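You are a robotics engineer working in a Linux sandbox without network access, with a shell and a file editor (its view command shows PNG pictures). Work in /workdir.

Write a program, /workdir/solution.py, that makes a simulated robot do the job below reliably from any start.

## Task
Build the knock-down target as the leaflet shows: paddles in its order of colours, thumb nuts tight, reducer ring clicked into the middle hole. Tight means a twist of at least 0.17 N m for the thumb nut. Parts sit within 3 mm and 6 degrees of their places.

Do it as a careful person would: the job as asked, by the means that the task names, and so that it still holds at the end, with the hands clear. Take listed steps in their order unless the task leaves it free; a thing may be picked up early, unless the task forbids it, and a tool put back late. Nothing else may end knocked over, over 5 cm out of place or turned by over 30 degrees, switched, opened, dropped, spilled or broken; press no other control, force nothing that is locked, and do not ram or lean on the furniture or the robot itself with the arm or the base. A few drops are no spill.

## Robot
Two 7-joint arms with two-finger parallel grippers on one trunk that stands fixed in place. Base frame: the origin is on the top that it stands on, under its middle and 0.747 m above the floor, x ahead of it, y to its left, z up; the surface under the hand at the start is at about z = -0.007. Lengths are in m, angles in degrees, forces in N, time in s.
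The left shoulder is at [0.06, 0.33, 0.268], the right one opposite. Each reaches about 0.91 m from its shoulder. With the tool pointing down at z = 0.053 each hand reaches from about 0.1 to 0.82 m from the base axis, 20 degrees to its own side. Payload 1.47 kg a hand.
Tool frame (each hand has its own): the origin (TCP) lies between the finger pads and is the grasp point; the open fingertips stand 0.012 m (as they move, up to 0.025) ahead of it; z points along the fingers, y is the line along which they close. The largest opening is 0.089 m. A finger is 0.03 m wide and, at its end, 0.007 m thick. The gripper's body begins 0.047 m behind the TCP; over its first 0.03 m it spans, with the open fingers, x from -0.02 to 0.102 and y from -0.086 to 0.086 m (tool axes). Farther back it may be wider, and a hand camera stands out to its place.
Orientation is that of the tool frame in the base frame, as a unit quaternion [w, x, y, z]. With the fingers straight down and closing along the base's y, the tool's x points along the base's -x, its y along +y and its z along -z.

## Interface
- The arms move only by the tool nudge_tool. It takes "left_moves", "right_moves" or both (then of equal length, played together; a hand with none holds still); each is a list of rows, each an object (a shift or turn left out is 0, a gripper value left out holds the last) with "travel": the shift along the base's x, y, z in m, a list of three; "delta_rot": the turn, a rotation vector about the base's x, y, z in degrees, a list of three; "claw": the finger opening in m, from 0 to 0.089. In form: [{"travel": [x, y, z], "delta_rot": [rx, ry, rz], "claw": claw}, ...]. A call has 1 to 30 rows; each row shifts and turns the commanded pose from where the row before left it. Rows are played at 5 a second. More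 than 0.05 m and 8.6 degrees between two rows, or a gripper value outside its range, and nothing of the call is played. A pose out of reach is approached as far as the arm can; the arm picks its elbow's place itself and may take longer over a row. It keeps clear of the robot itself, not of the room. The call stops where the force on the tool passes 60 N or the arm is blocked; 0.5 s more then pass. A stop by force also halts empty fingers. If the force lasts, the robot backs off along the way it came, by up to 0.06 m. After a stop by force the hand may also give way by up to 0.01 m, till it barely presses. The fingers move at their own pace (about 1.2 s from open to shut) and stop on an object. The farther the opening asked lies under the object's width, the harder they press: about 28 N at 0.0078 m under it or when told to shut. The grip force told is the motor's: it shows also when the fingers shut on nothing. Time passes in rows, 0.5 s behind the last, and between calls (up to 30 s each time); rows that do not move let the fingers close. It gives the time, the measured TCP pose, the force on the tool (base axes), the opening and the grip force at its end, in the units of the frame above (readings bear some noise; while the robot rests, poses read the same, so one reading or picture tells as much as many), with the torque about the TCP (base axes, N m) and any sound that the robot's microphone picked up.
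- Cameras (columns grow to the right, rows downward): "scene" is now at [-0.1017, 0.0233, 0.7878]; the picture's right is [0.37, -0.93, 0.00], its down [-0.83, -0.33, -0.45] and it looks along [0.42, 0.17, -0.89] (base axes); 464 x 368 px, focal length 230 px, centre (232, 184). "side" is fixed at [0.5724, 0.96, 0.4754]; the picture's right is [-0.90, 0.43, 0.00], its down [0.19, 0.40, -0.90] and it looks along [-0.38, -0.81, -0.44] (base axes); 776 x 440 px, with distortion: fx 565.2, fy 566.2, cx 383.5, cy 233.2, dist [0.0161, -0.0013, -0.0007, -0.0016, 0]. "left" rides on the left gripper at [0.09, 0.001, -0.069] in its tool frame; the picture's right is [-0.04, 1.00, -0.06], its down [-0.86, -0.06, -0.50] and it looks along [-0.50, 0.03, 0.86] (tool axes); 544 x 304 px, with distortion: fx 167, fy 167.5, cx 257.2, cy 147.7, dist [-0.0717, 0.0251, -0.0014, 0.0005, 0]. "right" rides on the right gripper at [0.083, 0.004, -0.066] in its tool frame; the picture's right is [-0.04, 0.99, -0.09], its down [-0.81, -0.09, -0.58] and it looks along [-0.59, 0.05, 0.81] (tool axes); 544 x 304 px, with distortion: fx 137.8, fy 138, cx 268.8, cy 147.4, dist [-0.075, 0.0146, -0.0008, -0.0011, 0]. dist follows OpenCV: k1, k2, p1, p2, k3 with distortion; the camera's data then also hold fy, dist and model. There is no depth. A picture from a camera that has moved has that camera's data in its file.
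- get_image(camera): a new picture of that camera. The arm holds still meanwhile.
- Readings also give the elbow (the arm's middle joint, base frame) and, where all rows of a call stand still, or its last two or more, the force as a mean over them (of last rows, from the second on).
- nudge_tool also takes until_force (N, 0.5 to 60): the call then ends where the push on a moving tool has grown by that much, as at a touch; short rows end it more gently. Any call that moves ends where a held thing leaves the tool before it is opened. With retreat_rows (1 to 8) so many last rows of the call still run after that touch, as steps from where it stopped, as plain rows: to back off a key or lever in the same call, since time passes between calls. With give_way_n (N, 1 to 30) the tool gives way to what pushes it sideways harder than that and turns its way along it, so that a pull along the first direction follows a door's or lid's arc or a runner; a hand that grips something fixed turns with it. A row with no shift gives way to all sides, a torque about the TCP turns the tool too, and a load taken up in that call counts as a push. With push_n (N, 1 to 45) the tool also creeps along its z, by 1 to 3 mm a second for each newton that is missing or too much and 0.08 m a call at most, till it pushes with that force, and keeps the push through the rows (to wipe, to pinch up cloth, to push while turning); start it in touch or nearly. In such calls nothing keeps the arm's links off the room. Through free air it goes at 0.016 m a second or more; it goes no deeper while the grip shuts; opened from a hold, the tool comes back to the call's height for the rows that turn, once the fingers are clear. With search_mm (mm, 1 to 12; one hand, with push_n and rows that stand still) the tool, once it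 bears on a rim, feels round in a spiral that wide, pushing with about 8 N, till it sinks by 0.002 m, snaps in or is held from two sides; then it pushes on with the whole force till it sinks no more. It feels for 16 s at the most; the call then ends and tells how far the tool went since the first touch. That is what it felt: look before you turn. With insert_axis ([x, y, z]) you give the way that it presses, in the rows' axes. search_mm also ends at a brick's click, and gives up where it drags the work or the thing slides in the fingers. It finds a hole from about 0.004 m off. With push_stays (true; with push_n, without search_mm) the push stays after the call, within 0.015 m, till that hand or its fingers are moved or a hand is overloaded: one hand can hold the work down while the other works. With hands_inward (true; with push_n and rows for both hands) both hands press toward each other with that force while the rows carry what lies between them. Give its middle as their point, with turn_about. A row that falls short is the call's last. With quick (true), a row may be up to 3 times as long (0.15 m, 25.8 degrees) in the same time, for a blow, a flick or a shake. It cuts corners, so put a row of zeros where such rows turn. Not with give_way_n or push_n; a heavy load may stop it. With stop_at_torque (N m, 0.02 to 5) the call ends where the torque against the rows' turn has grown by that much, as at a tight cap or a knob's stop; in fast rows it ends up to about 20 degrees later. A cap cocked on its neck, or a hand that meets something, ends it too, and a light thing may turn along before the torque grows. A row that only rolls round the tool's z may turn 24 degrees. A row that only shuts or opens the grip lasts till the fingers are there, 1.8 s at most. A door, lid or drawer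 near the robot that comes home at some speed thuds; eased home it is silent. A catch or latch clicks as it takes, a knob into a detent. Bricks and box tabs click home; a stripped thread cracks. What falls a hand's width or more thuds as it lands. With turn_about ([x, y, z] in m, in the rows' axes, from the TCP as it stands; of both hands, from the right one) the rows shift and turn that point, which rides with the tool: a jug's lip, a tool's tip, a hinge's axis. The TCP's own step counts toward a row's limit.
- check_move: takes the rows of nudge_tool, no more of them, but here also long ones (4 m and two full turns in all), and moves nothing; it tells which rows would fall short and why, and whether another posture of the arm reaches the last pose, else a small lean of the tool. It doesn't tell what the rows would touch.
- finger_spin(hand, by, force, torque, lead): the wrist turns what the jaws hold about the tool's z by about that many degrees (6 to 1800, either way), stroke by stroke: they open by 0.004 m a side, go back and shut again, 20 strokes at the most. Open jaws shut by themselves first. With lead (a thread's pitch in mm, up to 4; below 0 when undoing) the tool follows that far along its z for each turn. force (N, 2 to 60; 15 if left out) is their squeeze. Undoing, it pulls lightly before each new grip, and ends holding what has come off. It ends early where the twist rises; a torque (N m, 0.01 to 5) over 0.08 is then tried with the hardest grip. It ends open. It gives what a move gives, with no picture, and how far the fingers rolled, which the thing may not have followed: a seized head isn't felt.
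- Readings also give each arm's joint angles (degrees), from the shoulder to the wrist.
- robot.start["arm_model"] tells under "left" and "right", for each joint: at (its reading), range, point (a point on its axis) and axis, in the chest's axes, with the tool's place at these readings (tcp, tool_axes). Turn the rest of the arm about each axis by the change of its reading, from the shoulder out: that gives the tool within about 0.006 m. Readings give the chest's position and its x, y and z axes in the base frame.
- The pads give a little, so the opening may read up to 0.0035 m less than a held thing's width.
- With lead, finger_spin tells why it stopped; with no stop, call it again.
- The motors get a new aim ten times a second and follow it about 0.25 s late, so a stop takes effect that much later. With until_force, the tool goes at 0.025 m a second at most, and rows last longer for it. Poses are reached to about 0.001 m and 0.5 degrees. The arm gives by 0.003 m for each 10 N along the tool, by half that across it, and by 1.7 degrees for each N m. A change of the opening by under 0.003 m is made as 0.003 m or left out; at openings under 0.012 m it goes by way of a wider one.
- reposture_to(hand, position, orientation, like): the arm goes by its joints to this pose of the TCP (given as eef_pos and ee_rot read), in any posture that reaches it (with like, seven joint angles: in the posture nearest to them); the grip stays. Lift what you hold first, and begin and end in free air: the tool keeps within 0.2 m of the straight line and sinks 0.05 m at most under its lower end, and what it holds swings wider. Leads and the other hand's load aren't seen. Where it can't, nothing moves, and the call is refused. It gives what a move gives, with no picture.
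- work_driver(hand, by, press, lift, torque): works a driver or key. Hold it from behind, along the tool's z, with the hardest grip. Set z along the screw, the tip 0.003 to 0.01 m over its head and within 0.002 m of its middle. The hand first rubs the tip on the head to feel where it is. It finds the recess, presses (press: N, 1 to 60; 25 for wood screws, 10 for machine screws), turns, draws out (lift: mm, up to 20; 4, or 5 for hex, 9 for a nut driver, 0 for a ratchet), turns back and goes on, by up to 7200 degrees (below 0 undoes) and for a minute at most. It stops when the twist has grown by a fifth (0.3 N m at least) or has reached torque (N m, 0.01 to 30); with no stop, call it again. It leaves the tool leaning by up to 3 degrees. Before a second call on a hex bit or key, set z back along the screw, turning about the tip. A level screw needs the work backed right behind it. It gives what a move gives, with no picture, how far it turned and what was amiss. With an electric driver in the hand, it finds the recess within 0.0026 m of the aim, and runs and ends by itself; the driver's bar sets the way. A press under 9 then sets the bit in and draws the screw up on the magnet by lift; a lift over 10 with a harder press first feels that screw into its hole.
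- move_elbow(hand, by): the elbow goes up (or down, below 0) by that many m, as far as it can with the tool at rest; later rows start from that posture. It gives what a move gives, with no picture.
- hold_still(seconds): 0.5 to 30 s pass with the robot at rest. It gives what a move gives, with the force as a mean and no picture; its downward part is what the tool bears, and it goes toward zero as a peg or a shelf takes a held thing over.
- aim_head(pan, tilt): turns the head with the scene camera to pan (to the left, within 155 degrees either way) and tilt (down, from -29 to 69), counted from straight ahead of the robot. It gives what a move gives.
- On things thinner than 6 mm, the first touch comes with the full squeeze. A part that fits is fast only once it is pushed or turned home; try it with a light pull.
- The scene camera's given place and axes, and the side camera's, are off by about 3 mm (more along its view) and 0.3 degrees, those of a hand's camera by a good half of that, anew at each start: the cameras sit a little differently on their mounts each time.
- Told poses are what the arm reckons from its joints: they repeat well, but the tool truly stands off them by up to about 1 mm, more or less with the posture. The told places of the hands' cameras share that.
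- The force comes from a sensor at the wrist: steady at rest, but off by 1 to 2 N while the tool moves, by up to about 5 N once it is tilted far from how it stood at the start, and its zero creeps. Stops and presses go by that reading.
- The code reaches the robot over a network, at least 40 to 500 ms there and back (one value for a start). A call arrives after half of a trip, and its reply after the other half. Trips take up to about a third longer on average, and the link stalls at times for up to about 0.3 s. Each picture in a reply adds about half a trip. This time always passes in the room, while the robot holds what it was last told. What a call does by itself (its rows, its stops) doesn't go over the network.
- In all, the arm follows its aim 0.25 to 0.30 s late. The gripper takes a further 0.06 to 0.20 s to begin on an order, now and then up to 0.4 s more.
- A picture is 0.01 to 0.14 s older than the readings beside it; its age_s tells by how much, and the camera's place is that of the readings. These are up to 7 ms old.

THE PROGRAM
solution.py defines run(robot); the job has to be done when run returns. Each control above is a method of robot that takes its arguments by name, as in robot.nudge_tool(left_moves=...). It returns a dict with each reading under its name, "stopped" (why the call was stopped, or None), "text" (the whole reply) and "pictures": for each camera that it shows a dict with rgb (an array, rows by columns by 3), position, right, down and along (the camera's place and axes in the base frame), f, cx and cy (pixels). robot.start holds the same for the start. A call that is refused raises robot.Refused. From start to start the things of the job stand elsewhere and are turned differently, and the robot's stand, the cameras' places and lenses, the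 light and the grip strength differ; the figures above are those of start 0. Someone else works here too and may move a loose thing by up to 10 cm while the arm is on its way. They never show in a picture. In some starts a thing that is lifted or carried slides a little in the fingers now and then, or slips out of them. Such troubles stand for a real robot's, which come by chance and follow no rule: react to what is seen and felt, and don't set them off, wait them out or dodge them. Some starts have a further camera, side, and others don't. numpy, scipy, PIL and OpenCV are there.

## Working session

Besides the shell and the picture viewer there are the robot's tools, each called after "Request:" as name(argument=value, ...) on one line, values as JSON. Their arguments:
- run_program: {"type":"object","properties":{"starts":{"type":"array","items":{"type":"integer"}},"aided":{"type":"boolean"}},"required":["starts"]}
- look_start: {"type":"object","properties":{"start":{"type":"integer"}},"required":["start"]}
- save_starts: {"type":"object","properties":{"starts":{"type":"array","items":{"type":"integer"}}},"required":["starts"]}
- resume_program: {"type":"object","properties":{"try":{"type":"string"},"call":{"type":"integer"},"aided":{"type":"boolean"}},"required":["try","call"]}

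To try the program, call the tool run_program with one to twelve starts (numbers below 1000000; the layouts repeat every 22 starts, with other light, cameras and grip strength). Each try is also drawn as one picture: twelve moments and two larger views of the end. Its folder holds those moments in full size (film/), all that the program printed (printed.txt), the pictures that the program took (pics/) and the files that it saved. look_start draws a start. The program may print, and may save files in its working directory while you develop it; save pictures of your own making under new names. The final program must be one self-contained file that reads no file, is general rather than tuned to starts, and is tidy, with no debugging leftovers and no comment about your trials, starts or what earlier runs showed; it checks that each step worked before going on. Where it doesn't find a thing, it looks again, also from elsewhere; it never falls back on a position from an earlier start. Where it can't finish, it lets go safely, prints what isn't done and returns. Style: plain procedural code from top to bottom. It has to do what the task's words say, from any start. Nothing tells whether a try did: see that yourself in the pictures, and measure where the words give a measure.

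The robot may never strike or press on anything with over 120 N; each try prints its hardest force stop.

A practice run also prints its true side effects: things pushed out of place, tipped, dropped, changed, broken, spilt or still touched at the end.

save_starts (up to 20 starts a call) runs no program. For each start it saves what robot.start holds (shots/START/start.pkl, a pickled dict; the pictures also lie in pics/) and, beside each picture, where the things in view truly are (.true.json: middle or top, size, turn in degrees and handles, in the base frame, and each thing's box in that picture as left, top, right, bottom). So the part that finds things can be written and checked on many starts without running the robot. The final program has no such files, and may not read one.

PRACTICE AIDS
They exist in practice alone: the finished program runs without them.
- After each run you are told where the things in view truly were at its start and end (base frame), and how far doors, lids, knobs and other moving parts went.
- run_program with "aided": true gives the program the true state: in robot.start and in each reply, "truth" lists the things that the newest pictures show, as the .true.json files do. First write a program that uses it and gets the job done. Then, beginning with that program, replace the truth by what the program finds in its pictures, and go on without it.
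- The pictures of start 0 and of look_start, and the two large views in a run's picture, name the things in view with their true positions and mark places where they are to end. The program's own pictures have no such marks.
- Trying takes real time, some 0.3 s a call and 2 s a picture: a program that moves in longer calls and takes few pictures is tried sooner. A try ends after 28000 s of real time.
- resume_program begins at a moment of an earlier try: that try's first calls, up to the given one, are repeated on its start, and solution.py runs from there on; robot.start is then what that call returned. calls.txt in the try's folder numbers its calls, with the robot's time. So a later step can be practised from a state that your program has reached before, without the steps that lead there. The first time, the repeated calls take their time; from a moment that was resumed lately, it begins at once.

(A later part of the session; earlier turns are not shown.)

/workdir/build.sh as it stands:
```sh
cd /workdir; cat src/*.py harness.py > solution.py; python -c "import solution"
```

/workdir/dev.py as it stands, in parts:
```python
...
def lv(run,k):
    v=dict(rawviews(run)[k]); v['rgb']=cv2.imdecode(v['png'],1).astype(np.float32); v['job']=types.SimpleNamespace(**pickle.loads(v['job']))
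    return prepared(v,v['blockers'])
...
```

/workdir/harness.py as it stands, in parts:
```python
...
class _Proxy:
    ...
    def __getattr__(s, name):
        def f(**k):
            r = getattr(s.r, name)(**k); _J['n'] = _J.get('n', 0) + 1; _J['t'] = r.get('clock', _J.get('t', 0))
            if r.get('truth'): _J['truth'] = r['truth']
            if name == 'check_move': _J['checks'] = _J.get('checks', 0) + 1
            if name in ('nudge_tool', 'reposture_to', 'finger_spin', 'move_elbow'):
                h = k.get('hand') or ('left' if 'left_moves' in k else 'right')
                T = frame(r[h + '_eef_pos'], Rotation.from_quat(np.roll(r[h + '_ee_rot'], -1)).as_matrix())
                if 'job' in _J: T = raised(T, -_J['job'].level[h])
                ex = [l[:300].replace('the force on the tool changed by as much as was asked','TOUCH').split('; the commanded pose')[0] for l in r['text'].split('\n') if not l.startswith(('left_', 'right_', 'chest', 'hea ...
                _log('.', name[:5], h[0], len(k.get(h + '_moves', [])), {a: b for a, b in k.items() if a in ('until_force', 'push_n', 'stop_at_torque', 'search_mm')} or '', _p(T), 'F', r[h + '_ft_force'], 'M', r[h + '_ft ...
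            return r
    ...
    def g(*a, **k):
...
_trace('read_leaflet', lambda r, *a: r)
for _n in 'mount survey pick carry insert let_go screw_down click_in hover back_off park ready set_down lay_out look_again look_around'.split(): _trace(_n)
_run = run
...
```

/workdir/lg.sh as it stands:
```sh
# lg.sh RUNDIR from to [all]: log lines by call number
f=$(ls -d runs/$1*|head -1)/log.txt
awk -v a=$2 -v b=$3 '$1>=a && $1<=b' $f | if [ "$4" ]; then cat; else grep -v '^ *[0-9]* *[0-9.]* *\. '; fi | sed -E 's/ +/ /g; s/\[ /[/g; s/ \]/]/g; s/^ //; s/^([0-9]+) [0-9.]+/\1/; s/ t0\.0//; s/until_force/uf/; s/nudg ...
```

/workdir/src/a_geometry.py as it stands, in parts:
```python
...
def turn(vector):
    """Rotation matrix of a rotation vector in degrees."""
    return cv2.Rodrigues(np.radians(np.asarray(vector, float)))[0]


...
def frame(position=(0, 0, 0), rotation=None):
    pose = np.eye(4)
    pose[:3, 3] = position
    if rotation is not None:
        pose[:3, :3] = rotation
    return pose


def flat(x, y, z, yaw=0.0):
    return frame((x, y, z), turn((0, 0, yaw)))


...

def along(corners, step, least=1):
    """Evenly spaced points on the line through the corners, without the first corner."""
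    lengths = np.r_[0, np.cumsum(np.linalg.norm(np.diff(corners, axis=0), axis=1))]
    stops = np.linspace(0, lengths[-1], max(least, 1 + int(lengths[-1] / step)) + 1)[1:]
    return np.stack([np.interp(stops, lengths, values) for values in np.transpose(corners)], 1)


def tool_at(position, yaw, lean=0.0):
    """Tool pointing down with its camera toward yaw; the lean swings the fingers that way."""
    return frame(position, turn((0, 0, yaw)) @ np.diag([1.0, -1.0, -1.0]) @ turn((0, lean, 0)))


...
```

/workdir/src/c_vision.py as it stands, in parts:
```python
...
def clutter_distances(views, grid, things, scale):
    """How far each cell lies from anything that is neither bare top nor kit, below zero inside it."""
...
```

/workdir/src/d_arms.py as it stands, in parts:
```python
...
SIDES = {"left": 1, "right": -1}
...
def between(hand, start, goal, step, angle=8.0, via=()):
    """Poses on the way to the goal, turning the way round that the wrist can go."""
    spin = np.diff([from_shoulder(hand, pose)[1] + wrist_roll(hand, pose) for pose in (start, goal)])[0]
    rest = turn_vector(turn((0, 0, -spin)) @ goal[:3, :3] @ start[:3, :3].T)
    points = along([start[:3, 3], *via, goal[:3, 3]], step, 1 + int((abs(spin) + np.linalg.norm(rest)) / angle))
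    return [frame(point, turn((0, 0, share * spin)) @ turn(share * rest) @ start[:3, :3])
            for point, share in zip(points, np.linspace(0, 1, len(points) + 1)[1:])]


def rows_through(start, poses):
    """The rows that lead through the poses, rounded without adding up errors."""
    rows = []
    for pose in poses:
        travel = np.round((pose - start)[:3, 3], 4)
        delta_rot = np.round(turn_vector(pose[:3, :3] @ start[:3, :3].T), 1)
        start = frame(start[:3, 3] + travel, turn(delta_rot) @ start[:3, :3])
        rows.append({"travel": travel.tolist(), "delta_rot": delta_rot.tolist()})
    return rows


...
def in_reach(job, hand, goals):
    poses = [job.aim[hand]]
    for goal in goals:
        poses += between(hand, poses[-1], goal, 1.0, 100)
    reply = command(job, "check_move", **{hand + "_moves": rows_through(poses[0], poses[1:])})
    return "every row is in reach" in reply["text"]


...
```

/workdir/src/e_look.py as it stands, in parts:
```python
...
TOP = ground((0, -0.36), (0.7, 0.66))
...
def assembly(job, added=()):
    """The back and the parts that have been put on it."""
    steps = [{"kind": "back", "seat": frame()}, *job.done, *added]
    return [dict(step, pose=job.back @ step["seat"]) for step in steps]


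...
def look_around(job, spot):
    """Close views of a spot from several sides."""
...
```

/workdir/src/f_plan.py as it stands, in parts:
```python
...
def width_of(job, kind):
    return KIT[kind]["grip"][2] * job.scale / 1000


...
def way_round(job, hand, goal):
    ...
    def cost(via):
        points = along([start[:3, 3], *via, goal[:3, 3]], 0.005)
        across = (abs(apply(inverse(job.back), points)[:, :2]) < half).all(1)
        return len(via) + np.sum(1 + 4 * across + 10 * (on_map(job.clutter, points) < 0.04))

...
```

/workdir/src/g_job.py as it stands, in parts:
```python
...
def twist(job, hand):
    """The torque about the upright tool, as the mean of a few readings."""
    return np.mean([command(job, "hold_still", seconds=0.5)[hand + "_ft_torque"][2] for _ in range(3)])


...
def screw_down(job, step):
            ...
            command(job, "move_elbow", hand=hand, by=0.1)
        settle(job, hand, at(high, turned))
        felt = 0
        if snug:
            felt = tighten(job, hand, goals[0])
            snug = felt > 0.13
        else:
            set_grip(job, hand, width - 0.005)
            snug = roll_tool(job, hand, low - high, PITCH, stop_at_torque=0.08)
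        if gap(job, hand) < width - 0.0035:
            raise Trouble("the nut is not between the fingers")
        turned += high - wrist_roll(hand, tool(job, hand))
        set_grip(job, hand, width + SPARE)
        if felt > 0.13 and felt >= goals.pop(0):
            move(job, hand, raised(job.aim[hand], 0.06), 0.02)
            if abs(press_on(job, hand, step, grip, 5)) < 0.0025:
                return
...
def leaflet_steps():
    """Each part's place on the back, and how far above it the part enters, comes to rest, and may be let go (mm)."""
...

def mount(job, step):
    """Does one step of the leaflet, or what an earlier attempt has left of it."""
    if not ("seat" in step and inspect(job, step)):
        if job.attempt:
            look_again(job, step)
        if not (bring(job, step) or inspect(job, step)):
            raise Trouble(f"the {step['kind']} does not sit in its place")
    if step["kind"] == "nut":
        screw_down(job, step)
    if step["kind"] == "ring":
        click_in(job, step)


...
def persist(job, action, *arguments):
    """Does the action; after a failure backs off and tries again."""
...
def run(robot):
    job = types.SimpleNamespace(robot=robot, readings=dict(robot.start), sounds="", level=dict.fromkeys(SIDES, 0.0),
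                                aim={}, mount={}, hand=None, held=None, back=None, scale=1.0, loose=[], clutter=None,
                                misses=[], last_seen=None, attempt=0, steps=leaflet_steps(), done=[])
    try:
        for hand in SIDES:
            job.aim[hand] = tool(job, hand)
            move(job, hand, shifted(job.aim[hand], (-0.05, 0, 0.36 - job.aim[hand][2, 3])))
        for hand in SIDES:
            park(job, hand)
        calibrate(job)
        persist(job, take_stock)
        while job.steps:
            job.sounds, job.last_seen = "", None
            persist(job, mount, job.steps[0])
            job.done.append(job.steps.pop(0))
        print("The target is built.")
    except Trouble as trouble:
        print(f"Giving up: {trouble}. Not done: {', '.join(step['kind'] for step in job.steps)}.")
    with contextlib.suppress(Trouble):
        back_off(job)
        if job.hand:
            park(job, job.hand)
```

```bash
cd /workdir && sed -i 's/def along(/def points_along(/; s/points = along(/points = points_along(/' src/*.py && sed -i 's/def mount(job/def do_step(job/; s/persist(job, mount,/persist(job, do_step,/' src/g_job.py && sed -i "s/for _n in 'mount /for _n in 'do_step /" harness.py && sh build.sh && cat > mock.py <<'EOF'
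import dev,sys,time,types,numpy as np,pickle
from dev import *
v=lv('019_start7',17); J=v['job']; v2=lv('019_start7',20); J=v2['job']
class R:
    class Refused(Exception): pass
    def __init__(s):
        s.T={h:tool_at((.3,.2,.3),0) for h in SIDES}; s.g={h:.08 for h in SIDES}; s.start=s.r(); s.n=0; s.tq=0
    tq=0
    def r(s,**k):
        d={'stopped':None,'text':'every row is in reach\nheard: snap'}
        for h in SIDES: d.update({h+'_eef_pos':s.T[h][:3,3],h+'_ee_rot':np.roll(Rotation.from_matrix(s.T[h][:3,:3]).as_quat(),1),h+'_finger_gap':s.g[h],h+'_ft_torque':[0,0,s.tq],h+'_elbow':[0,0,.5]})
        return d|k
    def nudge_tool(s,**k):
        h='left' if 'left_moves' in k else 'right'; assert 1<=len(k[h+'_moves'])<=30
        for row in k[h+'_moves']:
            assert np.linalg.norm(row.get('travel',0))<=.05 and np.linalg.norm(row.get('delta_rot',0))<=24
            s.T[h]=frame(s.T[h][:3,3]+row.get('travel',0),turn(row.get('delta_rot',(0,0,0)))@s.T[h][:3,:3])
            if 'claw' in row: s.g[h]=max(row['claw'],width_of(job,job.steps[0]['kind'])); s.tq=.3*(row['claw']==0)
        return s.r(stopped='x' if 'stop_at_torque' in k and np.random.rand()<.2 else None)
    def check_move(s,**k): assert len(list(k.values())[0])<=30; return s.r()
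    def hold_still(s,**k): return s.r()
    def reposture_to(s,hand,position,orientation,like): s.T[hand]=frame(position,Rotation.from_quat(np.roll(orientation,-1)).as_matrix()); return s.r()
r=R()
job = types.SimpleNamespace(robot=r, readings=dict(r.start), sounds="", level=dict.fromkeys(SIDES, 0.0), aim=dict(r.T), mount={}, hand=None, held=None, back=J.back, scale=J.scale, loose=J.loose, clutter=None, misses=[], last_seen=None, attempt=0, steps=leaflet_steps(), done=[])
job.clutter=clutter_distances([lv('019_start7',k) for k in range(12,17)],TOP,assembly(job)+job.loose,job.scale)
for s,h in zip(job.steps[1:6],'yellow orange red orange yellow'.split()): s['hue']=h
dev.look=lambda *a:v; dev.track_back=lambda *a:True; dev.find_again=lambda j,v,t:t['pose']; dev.seen_seated=lambda j,h,s,a,b:a<.5; dev.measure_again=lambda j,*a:(1,j.back)
t0=dev.touch; dev.touch=lambda *a:t0(*a)*0
w=dev.way_round
def wr(j,h,g):
    t=time.time(); x=w(j,h,g); print('  way',h,(j.aim[h][:2,3]*1e3).round(),[(p[:2]*1e3).round() for p in x],(g[:2,3]*1e3).round(),'%.1f'%(time.time()-t)); return x
dev.way_round=wr
print(job.back[:2,3])
sp=[t for t in job.loose if t['kind']=='spacer'][0]; sp['pose']=flat(.2,-.05,.008,30)@frame((0,0,0),turn((0,90,0))); sp['astray']=True
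while job.steps:
    t=time.time(); persist(job,do_step,job.steps[0]); job.done.append(job.steps.pop(0)); print(job.done[-1]['kind'],'%.1f'%(time.time()-t))
look_around(job,job.back)
EOF
python mock.py 2>&1 | tail -50
```

```text
[0.31 0.23]
Trying again: the fingers did not get hold of the spacer.
  way left [476. 228.] [] [338. 233.] 0.0
strip 11.0
  way left [404. -25.] [array([456.,  75.]), array([423., 320.])] [295. 302.] 0.0
paddle 0.0
Trying again: no loose paddle is to be seen.
Trying again: no loose paddle is to be seen.
Trying again: no loose paddle is to be seen.
Trying again: no loose paddle is to be seen.
Trying again: no loose paddle is to be seen.
Trying again: no loose paddle is to be seen.
Trying again: no loose paddle is to be seen.
Traceback (most recent call last):
  File "/workdir/mock.py", line 36, in <module>
    t=time.time(); persist(job,do_step,job.steps[0]); job.done.append(job.steps.pop(0)); print(job.done[-1]['kind'],'%.1f'%(time.time()-t))
                   ~~~~~~~^^^^^^^^^^^^^^^^^^^^^^^^^^
  File "all.py", line 1368, in persist
    return action(job, *arguments)
  File "all.py", line 1345, in do_step
    if not (bring(job, step) or inspect(job, step)):
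            ~~~~~^^^^^^^^^^^
  File "all.py", line 1179, in bring
    raise Trouble(f"no loose {kind} is to be seen")
dev.Trouble: no loose paddle is to be seen
```

```bash
cd /workdir && sed -i 's/ + 10 \* (on_map(job.clutter, points) < 0.04))/ + 40 * (on_map(job.clutter, points) < 0.035))/' src/f_plan.py && python - <<'EOF'
s=open('mock.py').read()
a=s.index("sp=[t for"); b=s.index("while job.steps")
inj=s[a:b]; s=s[:a]+"while job.steps:\n    if len(job.done)==9: "+inj+s[b+len("while job.steps:\n"):]
open('mock.py','w').write(s)
EOF
python mock.py 2>&1 | tail -50; sh build.sh
```

```text
  way left [289.  11.] [array([216.,  42.]), array([187., 250.])] [300. 265.] 0.0
paddle 0.1
  way left [313.  81.] [] [305. 229.] 0.0
paddle 0.1
  way left [ 272. -118.] [array([328.,  58.])] [310. 192.] 0.0
paddle 0.1
  way left [280. -61.] [array([328.,  58.])] [315. 155.] 0.0
paddle 0.1
  way left [495. -32.] [] [276. 224.] 0.0
bar 0.0
  way left [223.  76.] [array([207., 355.]), array([342., 373.])] [348. 335.] 0.0
spacer 0.9
  way left [158. 179.] [array([212., 317.])] [250. 322.] 0.0
spacer 0.8
  way left [231. -32.] [] [178. -66.] 0.0
  way left [200. -60.] [array([283.,  86.])] [278. 124.] 0.0
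spacer 1.3
  way right [165. 248.] [array([245.,  80.]), array([380.,  99.])] [375. 137.] 0.0
spacer 0.8
  way left [264. 462.] [] [305. 229.] 0.0
plate 0.0
  way left [414. 339.] [] [348. 335.] 0.0
nut 0.4
  way left [426. 296.] [array([383., 383.]), array([245., 364.])] [250. 322.] 0.0
nut 0.4
  way left [425. 133.] [array([422., 101.]), array([283.,  82.])] [278. 124.] 0.0
Trying again: the nut does not get tight.
nut 0.7
  way left [435. 189.] [] [375. 137.] 0.0
nut 0.4
  way left [ 410. -112.] [array([427.,  97.]), array([407., 243.])] [338. 233.] 0.0
ring 0.3
Traceback (most recent call last):
  File "/workdir/mock.py", line 37, in <module>
    look_around(job,job.back)
    ~~~~~~~~~~~^^^^^^^^^^^^^^
  File "all.py", line 915, in look_around
    set_grip(job, hand, WIDE_OPEN)
    ~~~~~~~~^^^^^^^^^^^^^^^^^^^^^^
  File "all.py", line 692, in set_grip
    play(job, hand, [{"claw": float(np.clip(opening, 0, WIDE_OPEN))}], job.aim[hand])
    ~~~~^^^^^^^^^^^^^^^^^^^^^^^^^^^^^^^^^^^^^^^^^^^^^^^^^^^^^^^^^^^^^^^^^^^^^^^^^^^^^
  File "all.py", line 639, in play
    reply = command(job, "nudge_tool", **{hand + "_moves": rows}, **options)
  File "all.py", line 574, in command
    reply = getattr(job.robot, name)(**arguments)
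  File "/workdir/mock.py", line 18, in nudge_tool
    if 'claw' in row: s.g[h]=max(row['claw'],width_of(job,job.steps[0]['kind'])); s.tq=.3*(row['claw']==0)
                                                          ~~~~~~~~~^^^
IndexError: list index out of range
```

Request:
run_program(starts=[0,3,4,7,9,11], aided=true)

```text
start 0: the program ran to its end; ended at 1910 s after 1358 calls; force stops 1, the hardest at 60 N; side effects: oil can was pushed out of place; picture: runs/020_start0/film.png
truly, at the start (base frame, m): target back middle [0.304, 0.203, 0.021], turned -91.0 degrees; buffer strip middle [0.464, 0.172, -0.001], turned -95.0 degrees; yellow paddle middle [0.35, -0.071, -0.002], turned -92.0 degrees; orange paddle middle [0.228, -0.131, -0.002], turned 106.0 degrees; red paddle middle [0.237, -0.05, -0.002], turned 106.0 degrees; orange paddle middle [0.122, 0.063, -0.002], turned -54.0 degrees; yellow paddle middle [0.344, 0.004, -0.002], turned -104.0 degrees; keeper bar middle [0.481, -0.101, -0.002], turned -76.0 degrees; spacer middle [0.181, 0.293, 0.01], turned -158.0 degrees; spacer middle [0.183, 0.239, 0.01], turned 149.0 degrees; spacer middle [0.181, 0.101, 0.01], turned 175.0 degrees; spacer middle [0.113, 0.124, 0.01], turned -178.0 degrees; face plate middle [0.313, 0.426, 0.003], turned 3.0 degrees; thumb nut middle [0.4, 0.291, 0.001], turned 153.0 degrees; thumb nut middle [0.404, 0.213, 0.001], turned -141.0 degrees; thumb nut middle [0.403, 0.116, 0.001], turned 154.0 degrees
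truly, at the end (base frame, m): target back middle [0.303, 0.189, 0.021], turned -96.0 degrees; buffer strip middle [0.331, 0.186, 0.006], turned -96.0 degrees; yellow paddle middle [0.296, 0.112, 0.017], turned -96.0 degrees; orange paddle middle [0.299, 0.151, 0.017], turned -95.0 degrees; red paddle middle [0.302, 0.189, 0.017], turned -95.0 degrees; orange paddle middle [0.307, 0.228, 0.017], turned -95.0 degrees; yellow paddle middle [0.31, 0.266, 0.017], turned -95.0 degrees; keeper bar middle [0.265, 0.193, 0.028], turned -96.0 degrees; spacer middle [0.343, 0.081, 0.018], turned -60.0 degrees; spacer middle [0.241, 0.091, 0.018], turned 143.0 degrees; spacer middle [0.364, 0.289, 0.018], turned -174.0 degrees; spacer middle [0.262, 0.299, 0.018], turned -125.0 degrees; face plate middle [0.303, 0.19, 0.046], turned -96.0 degrees; thumb nut middle [0.364, 0.288, 0.045], turned 27.0 degrees; thumb nut middle [0.262, 0.298, 0.045], turned 117.0 degrees; thumb nut middle [0.403, 0.116, 0.001], turned 154.0 degrees
Trying again: the robot refused nudge_tool: row 1 steps farther than a row can; nothing moved.
Trying again: the left arm stopped: stopped in row 3 (left hand): the arm was blocked (upper arm on something outside); the commanded pose is now the measured one.
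Trying again: the left arm stopped: stopped in row 2 (left hand): the arm was blocked (upper arm on something outside); the commanded pose is now the measured one.
Trying again: the left arm stopped: stopped in row 2 (left hand): the arm was blocked (upper arm on something outside); the commanded pose is now the measured one.
Trying again: the left arm stopped: stopped in row 2 (left hand): the arm was blocked (upper arm on something outside); the commanded pose is now the measured one.
Trying again: the left arm stopped: stopped in row 3 (left hand): the arm was blocked (upper arm on something outside); the commanded pose is now the measured one.
Trying again: the left arm stopped: stopped in row 2 (left hand): the arm was blocked (upper arm on something outside); the commanded pose is now the measured one.
Giving up: the left arm stopped: stopped in row 3 (left hand): the arm was blocked (upper arm on something outside); the commanded pose is now the measured one. Not done: nut, nut, nut, ring.
calls 1357 clock 1910.1 real 2634 cpu 39

start 3: the program ran to its end; ended at 2481 s after 1807 calls; force stops 0; side effects: none; picture: runs/020_start3/film.png
truly, at the start (base frame, m): target back middle [0.257, 0.123, 0.02], turned -98.0 degrees; buffer strip middle [0.421, 0.077, -0.003], turned -97.0 degrees; yellow paddle middle [0.121, -0.142, -0.004], turned -83.0 degrees; orange paddle middle [0.317, -0.085, -0.004], turned -102.0 degrees; red paddle middle [0.246, -0.134, -0.004], turned -89.0 degrees; orange paddle middle [0.121, -0.054, -0.004], turned -130.0 degrees; yellow paddle middle [0.186, -0.199, -0.004], turned -108.0 degrees; keeper bar middle [0.385, -0.207, -0.003], turned -89.0 degrees; spacer middle [0.109, 0.201, 0.009],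 turned 159.0 degrees; spacer middle [0.089, 0.09, 0.009], turned -171.0 degrees; spacer middle [0.196, -0.021, 0.009], turned 176.0 degrees; spacer middle [0.062, 0.128, 0.009], turned 167.0 degrees; face plate middle [0.314, 0.338, 0.002], turned -4.0 degrees; thumb nut middle [0.358, 0.154, -0.001], turned -166.0 degrees; thumb nut middle [0.376, 0.114, -0.001], turned 155.0 degrees; thumb nut middle [0.342, 0.027, -0.001], turned 162.0 degrees
truly, at the end (base frame, m): target back middle [0.258, 0.111, 0.02], turned -96.0 degrees; buffer strip middle [0.285, 0.109, 0.005], turned -95.0 degrees; yellow paddle middle [0.266, 0.19, 0.016], turned -95.0 degrees; orange paddle middle [0.262, 0.151, 0.016], turned -95.0 degrees; red paddle middle [0.258, 0.111, 0.016], turned -96.0 degrees; orange paddle middle [0.254, 0.073, 0.016], turned -96.0 degrees; yellow paddle middle [0.25, 0.033, 0.016], turned -96.0 degrees; keeper bar middle [0.219, 0.115, 0.027], turned -95.0 degrees; spacer middle [0.217, 0.222, 0.017], turned 107.0 degrees; spacer middle [0.32, 0.212, 0.017], turned -147.0 degrees; spacer middle [0.197, 0.01, 0.017], turned 166.0 degrees; spacer middle [0.299, 0.001, 0.017], turned 132.0 degrees; face plate middle [0.258, 0.111, 0.045], turned -96.0 degrees; thumb nut middle [0.32, 0.212, 0.044], turned 141.0 degrees; thumb nut middle [0.217, 0.222, 0.044], turned -41.0 degrees; thumb nut middle [0.196, 0.01, 0.044], turned 78.0 degrees
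Trying again: the fingers did not get hold of the paddle.
Trying again: the paddle does not go into its place.
Trying again: the spacer does not go into its place.
Trying again: the nut is no longer where it was seen.
Trying again: the nut is no longer where it was seen.
Trying again: the nut is no longer where it was seen.
Trying again: the nut is no longer where it was seen.
The target is built.
calls 1807 clock 2480.7 real 2928 cpu 72

start 4: the program ran to its end; ended at 2004 s after 1316 calls; force stops 0; side effects: none; picture: runs/020_start4/film.png
truly, at the start (base frame, m): target back middle [0.359, 0.157, 0.026], turned -93.0 degrees; buffer strip middle [0.511, 0.156, 0.004], turned -98.0 degrees; yellow paddle middle [0.183, -0.144, 0.003], turned 73.0 degrees; orange paddle middle [0.357, -0.119, 0.003], turned -99.0 degrees; red paddle middle [0.235, -0.081, 0.003], turned 71.0 degrees; orange paddle middle [0.175, -0.012, 0.003], turned -112.0 degrees; yellow paddle middle [0.409, -0.036, 0.003], turned -109.0 degrees; keeper bar middle [0.504, -0.098, 0.003], turned -92.0 degrees; spacer middle [0.208, 0.214, 0.015], turned 153.0 degrees; spacer middle [0.213, 0.088, 0.015], turned 161.0 degrees; spacer middle [0.244, 0.215, 0.015], turned 166.0 degrees; spacer middle [0.236, 0.038, 0.015], turned -145.0 degrees; face plate middle [0.312, 0.39, 0.009], turned -10.0 degrees; thumb nut middle [0.409, -0.162, 0.006], turned 173.0 degrees; thumb nut middle [0.469, 0.192, 0.006], turned -175.0 degrees; thumb nut middle [0.456, 0.111, 0.006], turned 175.0 degrees
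truly, at the end (base frame, m): target back middle [0.357, 0.156, 0.026], turned -93.0 degrees; buffer strip middle [0.385, 0.155, 0.011], turned -93.0 degrees; yellow paddle middle [0.352, 0.077, 0.022], turned -93.0 degrees; orange paddle middle [0.355, 0.117, 0.022], turned -93.0 degrees; red paddle middle [0.356, 0.156, 0.022], turned -93.0 degrees; orange paddle middle [0.358, 0.196, 0.022], turned -93.0 degrees; yellow paddle middle [0.361, 0.235, 0.022], turned -93.0 degrees; keeper bar middle [0.318, 0.158, 0.033], turned -93.0 degrees; spacer middle [0.403, 0.047, 0.023], turned -180.0 degrees; spacer middle [0.31, 0.265, 0.023], turned -157.0 degrees; spacer middle [0.415, 0.26, 0.023], turned 178.0 degrees; spacer middle [0.299, 0.053, 0.023], turned -117.0 degrees; face plate middle [0.357, 0.156, 0.052], turned -93.0 degrees; thumb nut middle [0.403, 0.047, 0.051], turned 174.0 degrees; thumb nut middle [0.415, 0.259, 0.051], turned 157.0 degrees; thumb nut middle [0.31, 0.265, 0.051], turned -125.0 degrees
Trying again: the fingers did not get hold of the nut.
The target is built.
calls 1316 clock 2004.2 real 2417 cpu 42

start 7: the program ran to its end; ended at 2568 s after 1914 calls; force stops 1, the hardest at 62 N; side effects: none; picture: runs/020_start7/film.png
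truly, at the start (base frame, m): target back middle [0.312, 0.23, 0.021], turned -82.0 degrees; buffer strip middle [0.475, 0.229, 0.0], turned -82.0 degrees; yellow paddle middle [0.286, -0.058, -0.001], turned -69.0 degrees; orange paddle middle [0.28, -0.117, -0.001], turned -81.0 degrees; red paddle middle [0.32, 0.083, -0.001], turned -79.0 degrees; orange paddle middle [0.296, 0.014, -0.001], turned -66.0 degrees; yellow paddle middle [0.41, -0.023, -0.001], turned -75.0 degrees; keeper bar middle [0.495, -0.031, 0.0], turned -90.0 degrees; spacer middle [0.189, 0.296, 0.011], turned 171.0 degrees; spacer middle [0.157, 0.179, 0.011], turned -180.0 degrees; spacer middle [0.164, 0.248, 0.011], turned -155.0 degrees; spacer middle [0.222, 0.076, 0.011], turned -168.0 degrees; face plate middle [0.262, 0.469, 0.005], turned 8.0 degrees; thumb nut middle [0.413, 0.339, 0.002], turned -150.0 degrees; thumb nut middle [0.426, 0.296, 0.002], turned 176.0 degrees; thumb nut middle [0.434, 0.19, 0.002], turned -160.0 degrees
truly, at the end (base frame, m): target back middle [0.311, 0.231, 0.021], turned -83.0 degrees; buffer strip middle [0.338, 0.235, 0.007], turned -83.0 degrees; yellow paddle middle [0.321, 0.158, 0.018], turned -82.0 degrees; orange paddle middle [0.316, 0.194, 0.018], turned -83.0 degrees; red paddle middle [0.311, 0.231, 0.018], turned -83.0 degrees; orange paddle middle [0.307, 0.268, 0.018], turned -83.0 degrees; yellow paddle middle [0.302, 0.305, 0.018], turned -83.0 degrees; keeper bar middle [0.275, 0.227, 0.028], turned -83.0 degrees; spacer middle [0.373, 0.138, 0.018], turned -72.0 degrees; spacer middle [0.25, 0.325, 0.018], turned -123.0 degrees; spacer middle [0.276, 0.125, 0.018], turned -75.0 degrees; spacer middle [0.347, 0.337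, 0.018], turned -149.0 degrees; face plate middle [0.312, 0.232, 0.045], turned -83.0 degrees; thumb nut middle [0.347, 0.337, 0.044], turned -11.0 degrees; thumb nut middle [0.25, 0.324, 0.044], turned -76.0 degrees; thumb nut middle [0.373, 0.138, 0.044], turned 107.0 degrees
Trying again: the nut does not get tight.
Trying again: the nut slipped out of the fingers.
The target is built.
calls 1914 clock 2567.7 real 4073 cpu 42

start 9: the program ran to its end; ended at 2476 s after 1438 calls; force stops 0; side effects: none; picture: runs/020_start9/film.png
truly, at the start (base frame, m): target back middle [0.298, 0.17, 0.026], turned -96.0 degrees; buffer strip middle [0.464, 0.166, 0.003], turned -96.0 degrees; yellow paddle middle [0.354, -0.028, 0.002], turned -91.0 degrees; orange paddle middle [0.167, -0.14, 0.002], turned -79.0 degrees; red paddle middle [0.203, -0.071, 0.002], turned -108.0 degrees; orange paddle middle [0.342, -0.08, 0.002], turned -95.0 degrees; yellow paddle middle [0.225, 0.017, 0.002], turned -91.0 degrees; keeper bar middle [0.429, -0.108, 0.002], turned -94.0 degrees; spacer middle [0.138, 0.237, 0.015], turned -172.0 degrees; spacer middle [0.142, 0.174, 0.015], turned -167.0 degrees; spacer middle [0.194, 0.105, 0.015], turned -169.0 degrees; spacer middle [0.158, 0.128, 0.015], turned 155.0 degrees; face plate middle [0.309, 0.431, 0.008], turned -7.0 degrees; thumb nut middle [0.339, -0.127, 0.005], turned 163.0 degrees; thumb nut middle [0.427, 0.194, 0.005], turned 160.0 degrees; thumb nut middle [0.406, 0.119, 0.005], turned -177.0 degrees
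truly, at the end (base frame, m): target back middle [0.3, 0.171, 0.026], turned -96.0 degrees; buffer strip middle [0.328, 0.168, 0.011], turned -97.0 degrees; yellow paddle middle [0.309, 0.251, 0.022], turned -97.0 degrees; orange paddle middle [0.295, 0.132, 0.022], turned -96.0 degrees; red paddle middle [0.299, 0.172, 0.022], turned -96.0 degrees; orange paddle middle [0.304, 0.212, 0.022], turned -96.0 degrees; yellow paddle middle [0.291, 0.091, 0.022], turned -96.0 degrees; keeper bar middle [0.26, 0.176, 0.033], turned -96.0 degrees; spacer middle [0.341, 0.057, 0.023], turned -118.0 degrees; spacer middle [0.235, 0.068, 0.023], turned 167.0 degrees; spacer middle [0.366, 0.274, 0.023], turned 166.0 degrees; spacer middle [0.259, 0.286, 0.023], turned -148.0 degrees; face plate middle [0.3, 0.171, 0.052], turned -96.0 degrees; thumb nut middle [0.341, 0.056, 0.051], turned 94.0 degrees; thumb nut middle [0.365, 0.274, 0.051], turned 69.0 degrees; thumb nut middle [0.258, 0.286, 0.051], turned 111.0 degrees
The target is built.
calls 1438 clock 2475.3 real 3518 cpu 41

start 11: the program ran to its end; ended at 1756 s after 1116 calls; force stops 0; side effects: none; picture: runs/020_start11/film.png
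truly, at the start (base frame, m): target back middle [0.32, 0.184, 0.022], turned -89.0 degrees; buffer strip middle [0.473, 0.199, -0.002], turned -87.0 degrees; yellow paddle middle [0.137, -0.066, -0.003], turned -88.0 degrees; orange paddle middle [0.393, -0.071, -0.003], turned -88.0 degrees; red paddle middle [0.416, 0.008, -0.003], turned -99.0 degrees; orange paddle middle [0.279, -0.105, -0.003], turned -108.0 degrees; yellow paddle middle [0.26, -0.017, -0.003], turned -98.0 degrees; keeper bar middle [0.513, -0.07, -0.003], turned -85.0 degrees; spacer middle [0.176, 0.327, 0.01], turned -180.0 degrees; spacer middle [0.152, 0.181, 0.01], turned -177.0 degrees; spacer middle [0.167, 0.25, 0.01], turned 152.0 degrees; spacer middle [0.191, 0.124, 0.01], turned 150.0 degrees; face plate middle [0.331, 0.456, 0.003], turned 5.0 degrees; thumb nut middle [0.429, 0.321, 0.0], turned -177.0 degrees; thumb nut middle [0.426, 0.253, 0.0], turned 173.0 degrees; thumb nut middle [0.421, 0.113, 0.0], turned 178.0 degrees
truly, at the end (base frame, m): target back middle [0.32, 0.184, 0.022], turned -89.0 degrees; buffer strip middle [0.349, 0.185, 0.006], turned -89.0 degrees; yellow paddle middle [0.321, 0.097, 0.018], turned -89.0 degrees; orange paddle middle [0.319, 0.227, 0.018], turned -89.0 degrees; red paddle middle [0.318, 0.184, 0.018], turned -89.0 degrees; orange paddle middle [0.32, 0.14, 0.018], turned -89.0 degrees; yellow paddle middle [0.318, 0.27, 0.018], turned -89.0 degrees; keeper bar middle [0.277, 0.184, 0.03], turned -89.0 degrees; spacer middle [0.379, 0.068, 0.019], turned -76.0 degrees; spacer middle [0.261, 0.299, 0.019], turned -123.0 degrees; spacer middle [0.265, 0.067, 0.019], turned -118.0 degrees; spacer middle [0.375, 0.302, 0.019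], turned 180.0 degrees; face plate middle [0.32, 0.183, 0.05], turned -89.0 degrees; thumb nut middle [0.375, 0.301, 0.049], turned 126.0 degrees; thumb nut middle [0.26, 0.299, 0.049], turned 90.0 degrees; thumb nut middle [0.264, 0.066, 0.049], turned 127.0 degrees
Trying again: the fingers did not get hold of the paddle.
The target is built.
calls 1116 clock 1756.0 real 1810 cpu 47
```

```bash
cd /workdir; for r in 0 3 4 7 9 11; do echo == $r; grep '!!!' runs/020_start$r/log.txt | sed -E 's/ +/ /g' | cut -c1-110 | head -7; grep '> do_step' runs/020_start$r/log.txt | awk '{printf "%s:%s/%d ", $5,$1,$2}'; echo; done
```

```text
== 0
1338 1876.9 !!! touch the robot refused nudge_tool: row 1 steps farther than a row can; nothing moved
1341 1881.4 !!! ready the left arm stopped: stopped in row 3 (left hand): the arm was blocked (upper arm on so
1343 1884.4 !!! ready the left arm stopped: stopped in row 2 (left hand): the arm was blocked (upper arm on so
1345 1887.7 !!! ready the left arm stopped: stopped in row 2 (left hand): the arm was blocked (upper arm on so
1347 1890.7 !!! ready the left arm stopped: stopped in row 2 (left hand): the arm was blocked (upper arm on so
1349 1893.8 !!! ready the left arm stopped: stopped in row 3 (left hand): the arm was blocked (upper arm on so
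1351 1897.5 !!! ready the left arm stopped: stopped in row 2 (left hand): the arm was blocked (upper arm on so
strip:91/172 paddle:118/214 paddle:167/304 paddle:197/348 paddle:226/395 paddle:257/441 bar:288/483 spacer:317/527 spacer:347/575 spacer:377/626 spacer:411/685 plate:468/741 nut:499/792 nut:679/1058 nut:1340/1879 nut:1342/1882 nut:1344/1885 nut:1346/1888 nut:1348/1891 nut:1350/1895 nut:1352/1898 
== 3
 238 356.8 !!! pick the fingers did not get hold of the paddle
 313 475.6 !!! insert the paddle does not go into its place
 596 880.7 !!! insert the spacer does not go into its place
1199 1692.3 !!! pick the nut is no longer where it was seen
1401 1962.5 !!! pick the nut is no longer where it was seen
1451 2026.4 !!! pick the nut is no longer where it was seen
1489 2064.8 !!! pick the nut is no longer where it was seen
strip:90/159 paddle:117/197 paddle:161/252 paddle:190/292 paddle:221/336 paddle:240/360 paddle:320/489 paddle:404/598 bar:438/647 spacer:468/688 spacer:517/761 spacer:569/836 spacer:603/893 spacer:707/1013 plate:737/1056 nut:768/1102 nut:939/1346 nut:1186/1680 nut:1201/1694 nut:1388/1951 nut:1403/1964 nut:1453/2028 nut:1491/2067 ring:1754/2403 
== 4
 885 1344.0 !!! pick the fingers did not get hold of the nut
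strip:91/170 paddle:124/220 paddle:155/266 paddle:184/307 paddle:213/353 paddle:244/395 bar:275/443 spacer:303/483 spacer:350/555 spacer:382/604 spacer:412/649 plate:463/728 nut:494/777 nut:671/1037 nut:868/1321 nut:887/1347 nut:1075/1636 ring:1230/1866 
== 7
 793 1103.7 !!! screw_down the nut does not get tight
 968 1315.8 !!! pick the nut slipped out of the fingers
strip:91/162 paddle:124/213 paddle:153/258 paddle:184/302 paddle:213/341 paddle:244/382 bar:273/421 spacer:301/461 spacer:333/513 spacer:364/563 spacer:400/619 plate:456/672 nut:489/722 nut:795/1106 nut:950/1292 nut:970/1318 nut:1306/1759 nut:1544/2077 ring:1848/2459 
== 9
strip:91/192 paddle:118/238 paddle:148/303 paddle:179/355 paddle:210/407 paddle:240/458 bar:283/538 spacer:311/586 spacer:344/649 spacer:374/703 spacer:408/770 plate:461/848 nut:494/908 nut:701/1250 nut:868/1554 nut:1058/1886 ring:1367/2364 
== 11
 169 294.2 !!! pick the fingers did not get hold of the paddle
strip:91/169 paddle:123/220 paddle:152/269 paddle:171/297 paddle:249/414 paddle:278/458 paddle:308/501 bar:337/544 spacer:365/585 spacer:400/646 spacer:430/694 spacer:467/753 plate:525/809 nut:558/861 nut:698/1083 nut:829/1297 nut:953/1494 ring:1063/1677 
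```

```bash
cd /workdir && W=150 sh lg.sh 020_start0 519 600 all | grep -v 'look #' | sed 's/stopped in row//; s/(left hand): the torque grew by the amount asked/TQ/; s/stop_at_torque: 0.08/ST/'
```

```text
519 . l 8 [357. 305.3 114.6] y-75.0 t0.1 F [0.3, 0.0, -0.2] M [0.01, 0.05, -0.01] g 0.0234 22.7 J3 21 TRUE [357. 305.] y92.0 t0 z[0.078, 0.094] stops 
519 > insert left nut (53, 108, 47)
521 = fit plate sup 0.97 d [0.8 -0.7 0.] r[0. 0. 0.] at [307.4 199.5 42.6] y0.1 TRUE [306. 200.] y-90.0 t0 z[0.035, 0.056]
522 . l 5 uf: 6 [358.6 304.4 93.7] y-74.9 t0.3 F [0.3, 0.3, -0.3] M [-0.03, 0.04, -0.03] g 0.0234 22.2 J3 22 TRUE [359. 304.] y92.0 t0 z[0.057, 0.073]
523 . l 1 [358.2 304.3 89.4] y-74.9 t0.1 F [0.3, -0.1, -0.2] M [0.03, 0.04, -0.02] g 0.0234 22.8 J3 22 TRUE [358. 304.] y92.0 t0 z[0.053, 0.069] stops
524 . l 14 uf: 6 [358.2 304.4 78.2] y-74.9 t0.1 F [0.2, 0.3, 0.1] M [0.02, 0.02, -0.01] g 0.0234 22.9 J3 23 TRUE [358. 304.] y92.0 t0 z[0.042, 0.057] 
524 = insert True [-0.2 0.3 3.5] r[-0.2 0. -0.]
524 > let_go left
525 . l 1 [358.2 304.4 78.1] y-74.9 t0.3 F [0.4, 0.2, -0.1] M [-0.01, 0.05, 0.0] g 0.0315 0.1 J3 23 stops so far: 1, the hardest at 60 N
526 . l 5 [358.1 304. 168.7] y-74.9 t0.1 F [0.3, 0.1, -0.4] M [0.0, 0.04, -0.02] g 0.0315 0.0 J3 18 stops so far: 1, the hardest at 60 N
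528 = fit plate sup 0.98 d [-0.2 0.2 0.] r[0. 0. -0.1] at [307.2 199.7 42.6] y0.1 TRUE [306. 200.] y-90.0 t0 z[0.035, 0.056]
528 = fit nut sup 0.81 d [0. -0.2 0.] r[0. 0. -0.] at [358.3 304. 50.3] y-59.9 TRUE [358. 304.] y92.0 t0 z[0.042, 0.057]
528 = seen_seated True
528 > screw_down nut (53, 108, 47)
528 > hover nut (53, 108, 47)
528 > ready left
529 . l 1 [358.5 304.2 170.6] y-74.9 t0.1 F [0.2, 0.0, -0.3] M [0.01, 0.03, -0.02] g 0.0315 0.0 J3 18 stops so far: 1, the hardest at 60 N
530 . l 6 [307. 199.7 189.7] y-27.7 t0.3 F [0.4, 0.0, 0.0] M [0.02, 0.04, -0.01] g 0.0315 0.2 J3 37 stops so far: 1, the hardest at 60 N
531 . repos l 0 [307.1 199.7 189.7] y-27.7 t0.1 F [0.3, 0.1, -0.1] M [0.0, 0.03, -0.01] g 0.0315 0.1 J3 36 stops so far: 1, the hardest at 60 N
534 = plan left grasp [358.3 304.2 79.6] y-74.9 release [358.3 304.2 79.6] y-74.9 t0.0 checks 4
535 . l 1 [307.1 199.8 189.7] y-27.8 t0.2 F [0.3, 0.1, -0.1] M [0.01, 0.04, -0.01] g 0.0696 0.0 J3 36 stops so far: 1, the hardest at 60 N
537 = fit plate sup 0.98 d [-0.8 0.7 0.] r[0. 0. -0.1] at [306.3 200.3 42.6] y-0.0 TRUE [306. 200.] y-90.0 t0 z[0.035, 0.056]
538 . l 6 [357.6 304.6 170.3] y-75.2 t0.2 F [0.1, 0.0, 0.0] M [0.02, 0.02, -0.02] g 0.0696 0.0 J3 15 stops so far: 1, the hardest at 60 N
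539 . l 1 [357.6 304.6 170.3] y-75.0 t0.2 F [0.1, 0.1, 0.0] M [0.0, 0.02, -0.02] g 0.0336 0.0 J3 15 stops so far: 1, the hardest at 60 N
540 . l 23 uf: 6 [358. 304.5 80.2] y-75.0 t0.2 F [0.0, 0.1, 0.1] M [0.0, 0.0, -0.01] g 0.0336 0.0 J3 17 stops so far: 1, the hardest at 60 N
543 . l 11 [357.9 304.2 79.9] y145.4 t0.2 F [0.2, 0.2, 0.1] M [-0.02, 0.01, 0.0] g 0.0336 0.1 J3 59 stops so far: 1, the hardest at 60 N
544 . move_ l 0 [357.8 304.4 79.2] y145.1 t0.1 F [0.4, 0.3, -0.4] M [-0.02, 0.04, -0.01] g 0.0336 0.0 J3 43 left hand out of reach, approached as far 
545 . l 1 [358. 304.4 79.4] y145.1 t0.2 F [0.3, 0.3, -0.4] M [-0.03, 0.03, -0.01] g 0.0336 0.1 J3 43 stops so far: 1, the hardest at 60 N
546 . l 1 [357.6 305.4 79.3] y145.1 t0.5 F [0.2, 0.1, -0.4] M [0.0, 0.03, -0.01] g 0.0336 0.0 J3 43 stops so far: 1, the hardest at 60 N
547 . l 1 [357.7 305.1 79.5] y145.1 t0.3 F [0.2, 0.1, -0.2] M [0.0, 0.03, -0.01] g 0.0336 0.0 J3 43 stops so far: 1, the hardest at 60 N
548 . l 1 [357.3 304.9 79.5] y145.1 t0.2 F [-0.1, -0.1, -0.2] M [-0.01, 0.03, -0.02] g 0.0241 16.0 J3 43 stops so far: 1, the hardest at 60 N
549 . l 14 ST [357.2 304.2 79.] y-155.6 t0.3 F [-1.2, -3.8, 0.8] M [0.02, 0.02, -0.01] g 0.0241 16.1 J3 -11 stops so far: 1, the har
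550 . l 1 [357.2 304.1 79.] y-155.8 t0.4 F [0.3, 0.1, -0.1] M [0.0, 0.03, -0.01] g 0.0333 0.1 J3 -11 stops so far: 1, the hardest at 60 N
551 . l 14 [357.3 304.9 78.9] y145.7 t0.3 F [0.3, -0.1, -0.1] M [0.01, 0.04, -0.01] g 0.0333 0.0 J3 39 stops so far: 1, the hardest at 60 N
552 . l 1 [358.4 305.1 78.9] y145.4 t0.2 F [0.1, 0.1, -0.1] M [-0.01, 0.01, -0.01] g 0.0333 0.0 J3 39 stops so far: 1, the hardest at 60 N
553 . l 1 [358.4 305.1 78.9] y145.4 t0.2 F [0.1, 0.1, -0.2] M [-0.01, 0.01, -0.02] g 0.0333 0.1 J3 39 stops so far: 1, the hardest at 60 N
554 . l 1 [357.3 304.8 78.8] y144.8 t0.4 F [0.2, 0.3, -0.1] M [-0.03, 0.02, -0.01] g 0.0333 0.0 J3 39 stops so far: 1, the hardest at 60 N
555 . l 1 [357.2 304.9 78.8] y144.8 t0.4 F [0.0, 0.3, -0.1] M [-0.02, 0.0, -0.02] g 0.0241 16.8 J3 39 stops so far: 1, the hardest at 60 N
556 . l 14 ST [357.3 304.3 78.1] y-155.0 t0.1 F [0.7, -0.3, 0.4] M [0.05, 0.04, 0.01] g 0.0241 16.5 J3 -15 stops so far: 1, the hard
557 . l 1 [357.1 305.2 78.] y-155.0 t0.1 F [0.3, -0.1, -0.1] M [0.03, 0.04, -0.01] g 0.0333 0.0 J3 -15 stops so far: 1, the hardest at 60 N
558 . l 14 [357.6 304.8 78.1] y145.6 t0.3 F [0.2, 0.1, -0.3] M [0.0, 0.02, -0.01] g 0.0333 0.0 J3 37 stops so far: 1, the hardest at 60 N
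559 . l 1 [357.4 304.8 78.] y145.2 t0.3 F [0.3, 0.0, -0.2] M [0.02, 0.03, -0.01] g 0.0333 0.1 J3 37 stops so far: 1, the hardest at 60 N
560 . l 1 [357.4 304.9 77.9] y145.2 t0.4 F [0.1, 0.1, 0.0] M [-0.02, 0.02, -0.02] g 0.0224 18.3 J3 36 stops so far: 1, the hardest at 60 N
561 . l 14 ST [356.9 304.5 77.2] y-155.2 t0.3 F [-2.3, -1.4, 1.4] M [0.0, -0.02, 0.01] g 0.0224 18.1 J3 -12 stops so far: 1, the har
562 . l 1 [358.1 304.6 76.8] y-154.7 t0.3 F [0.1, -0.1, -0.2] M [0.04, 0.01, -0.02] g 0.0329 0.1 J3 -12 stops so far: 1, the hardest at 60 N
563 . l 14 [357.8 304.6 76.8] y145.3 t0.4 F [0.5, -0.1, -0.1] M [0.03, 0.06, -0.01] g 0.0329 0.1 J3 38 stops so far: 1, the hardest at 60 N
564 . l 1 [357.7 304.5 78.2] y145.1 t0.4 F [0.2, -0.1, -0.2] M [0.03, 0.03, -0.01] g 0.0329 0.1 J3 38 stops so far: 1, the hardest at 60 N
565 . l 1 [357.6 304.3 78.1] y145.1 t0.3 F [0.2, -0.4, -0.2] M [0.05, 0.05, -0.01] g 0.0241 16.3 J3 38 stops so far: 1, the hardest at 60 N
566 . l 14 ST [357.5 304.5 77.3] y-155.2 t0.3 F [0.2, 0.4, 0.0] M [-0.02, 0.04, -0.03] g 0.0241 15.9 J3 -15 stops so far: 1, the har
567 . l 1 [357.5 304.5 77.3] y-155.0 t0.3 F [0.3, 0.2, -0.1] M [-0.01, 0.03, -0.01] g 0.0333 0.0 J3 -15 stops so far: 1, the hardest at 60 N
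568 . l 14 [357.2 305.4 77.] y145.3 t0.2 F [0.4, -0.1, -0.2] M [0.03, 0.05, -0.02] g 0.0333 0.0 J3 36 stops so far: 1, the hardest at 60 N
569 . l 1 [358.2 305.1 76.9] y144.8 t0.1 F [0.3, 0.0, -0.1] M [0.01, 0.04, 0.0] g 0.0333 0.1 J3 36 stops so far: 1, the hardest at 60 N
570 . l 1 [357.8 305.3 75.8] y144.8 t0.1 F [0.4, -0.1, -0.2] M [0.02, 0.05, -0.01] g 0.0333 0.1 J3 36 stops so far: 1, the hardest at 60 N
571 . l 1 [357.5 304.1 75.7] y145.4 t0.1 F [0.2, 0.1, -0.2] M [0.01, 0.02, -0.01] g 0.0333 0.0 J3 36 stops so far: 1, the hardest at 60 N
572 . l 1 [357.5 304.4 76.9] y145.4 t0.3 F [-1.0, 0.6, 2.7] M [0.0, 0.07, -0.01] g 0.0241 16.4 J3 36 stops so far: 1, the hardest at 60 N
573 . l 14 ST [358. 304.7 76.1] y-154.8 t0.1 F [-1.0, 0.2, 3.1] M [0.04, 0.08, 0.0] g 0.0241 16.9 J3 -15 stops so far: 1, the hardes
574 . l 1 [357.7 304.4 75.5] y-154.6 t0.1 F [0.2, -0.1, -0.2] M [0.03, 0.02, -0.01] g 0.0333 0.0 J3 -15 stops so far: 1, the hardest at 60 N
575 . l 14 [357.2 304.5 75.3] y145.1 t0.3 F [0.1, -0.1, -0.1] M [0.03, 0.02, -0.02] g 0.0333 0.1 J3 35 stops so far: 1, the hardest at 60 N
576 . l 1 [357.2 304.6 75.4] y145.0 t0.3 F [0.0, -0.1, 0.0] M [0.03, 0.0, -0.02] g 0.0333 0.1 J3 35 stops so far: 1, the hardest at 60 N
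577 . l 1 [358.2 304.8 75.4] y145.0 t0.3 F [0.1, 0.1, -0.1] M [0.0, 0.01, -0.02] g 0.0333 0.0 J3 36 stops so far: 1, the hardest at 60 N
578 . l 1 [358.2 304.8 75.3] y145.4 t0.2 F [0.1, 0.2, -0.1] M [0.0, 0.01, -0.01] g 0.0333 0.1 J3 36 stops so far: 1, the hardest at 60 N
579 . l 1 [358.1 304.2 76.3] y145.3 t0.1 F [0.4, -2.9, -0.3] M [0.01, 0.04, -0.02] g 0.0224 18.2 J3 36 stops so far: 1, the hardest at 60 N
580 . l 14 ST [358. 305. 75.4] y-154.7 t0.2 F [0.2, -0.6, -0.2] M [0.05, 0.0, -0.03] g 0.0224 18.4 J3 -13 stops so far: 1, the harde
581 . l 1 [358. 305. 75.3] y-154.6 t0.2 F [0.2, -0.3, -0.2] M [0.06, 0.03, -0.01] g 0.0336 0.1 J3 -13 stops so far: 1, the hardest at 60 N
582 . l 14 [357.3 305.2 74.8] y145.3 t0.3 F [0.4, 0.0, 0.1] M [0.02, 0.06, -0.03] g 0.0336 0.0 J3 37 stops so far: 1, the hardest at 60 N
583 . l 1 [357.7 305.3 75.2] y145.0 t0.4 F [0.3, 0.0, 0.1] M [0.02, 0.04, -0.01] g 0.0336 0.0 J3 37 stops so far: 1, the hardest at 60 N
584 . l 1 [358.2 304.3 74.] y145.0 t0.3 F [0.2, -0.1, 0.2] M [0.03, 0.03, -0.01] g 0.0336 0.1 J3 37 stops so far: 1, the hardest at 60 N
585 . l 1 [357.3 304.9 74.8] y145.6 t0.3 F [0.3, -0.3, -0.1] M [0.06, 0.03, -0.01] g 0.0336 0.0 J3 37 stops so far: 1, the hardest at 60 N
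586 . l 1 [357.5 304.5 75.3] y145.4 t0.3 F [0.2, -0.5, 0.0] M [0.05, 0.05, -0.01] g 0.0241 16.6 J3 37 stops so far: 1, the hardest at 60 N
587 . l 14 ST [357.5 304.5 75.2] y122.2 t0.3 F [0.2, -0.1, -0.4] M [0.03, 0.02, -0.12] g 0.0227 14.3 J3 33 stops so far: 1, the hard
588 . l 1 [357.5 304.5 75.2] y122.4 t0.3 F [0.3, -0.1, -0.3] M [0.04, 0.03, -0.02] g 0.0333 0.1 J3 33 stops so far: 1, the hardest at 60 N
589 . l 2 [357. 304.6 75.] y145.3 t0.2 F [-0.2, -0.1, -0.5] M [0.03, -0.02, -0.01] g 0.0333 0.1 J3 37 stops so far: 1, the hardest at 60 N
590 . l 1 [358.3 304.8 74.8] y145.3 t0.2 F [0.6, 0.1, 0.3] M [0.02, 0.08, -0.01] g 0.0333 0.1 J3 36 stops so far: 1, the hardest at 60 N
591 . l 1 [357.9 304.9 74.6] y145.3 t0.3 F [0.3, -0.1, -0.1] M [0.03, 0.04, -0.02] g 0.0333 0.0 J3 36 stops so far: 1, the hardest at 60 N
594 = twist -0.01
595 . l 1 [357.5 304.3 74.7] y145.3 t0.2 F [-1.1, -1.9, 0.5] M [-0.19, 0.1, 0.01] g 0.0241 27.8 J3 37 stops so far: 1, the hardest at 60 N
596 . l 1 [357.5 304.3 74.7] y142.7 t0.2 F [0.2, -0.9, -0.1] M [0.15, 0.03, 0.29] g 0.0241 27.7 J3 36 stops so far: 1, the hardest at 60 N
599 = twist 0.14
600 . l 1 [357.5 304.3 74.7] y139.9 t0.2 F [0.1, 0.1, -0.1] M [0.03, 0.01, 0.36] g 0.0241 27.5 J3 36 stops so far: 1, the hardest at 60 N
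```

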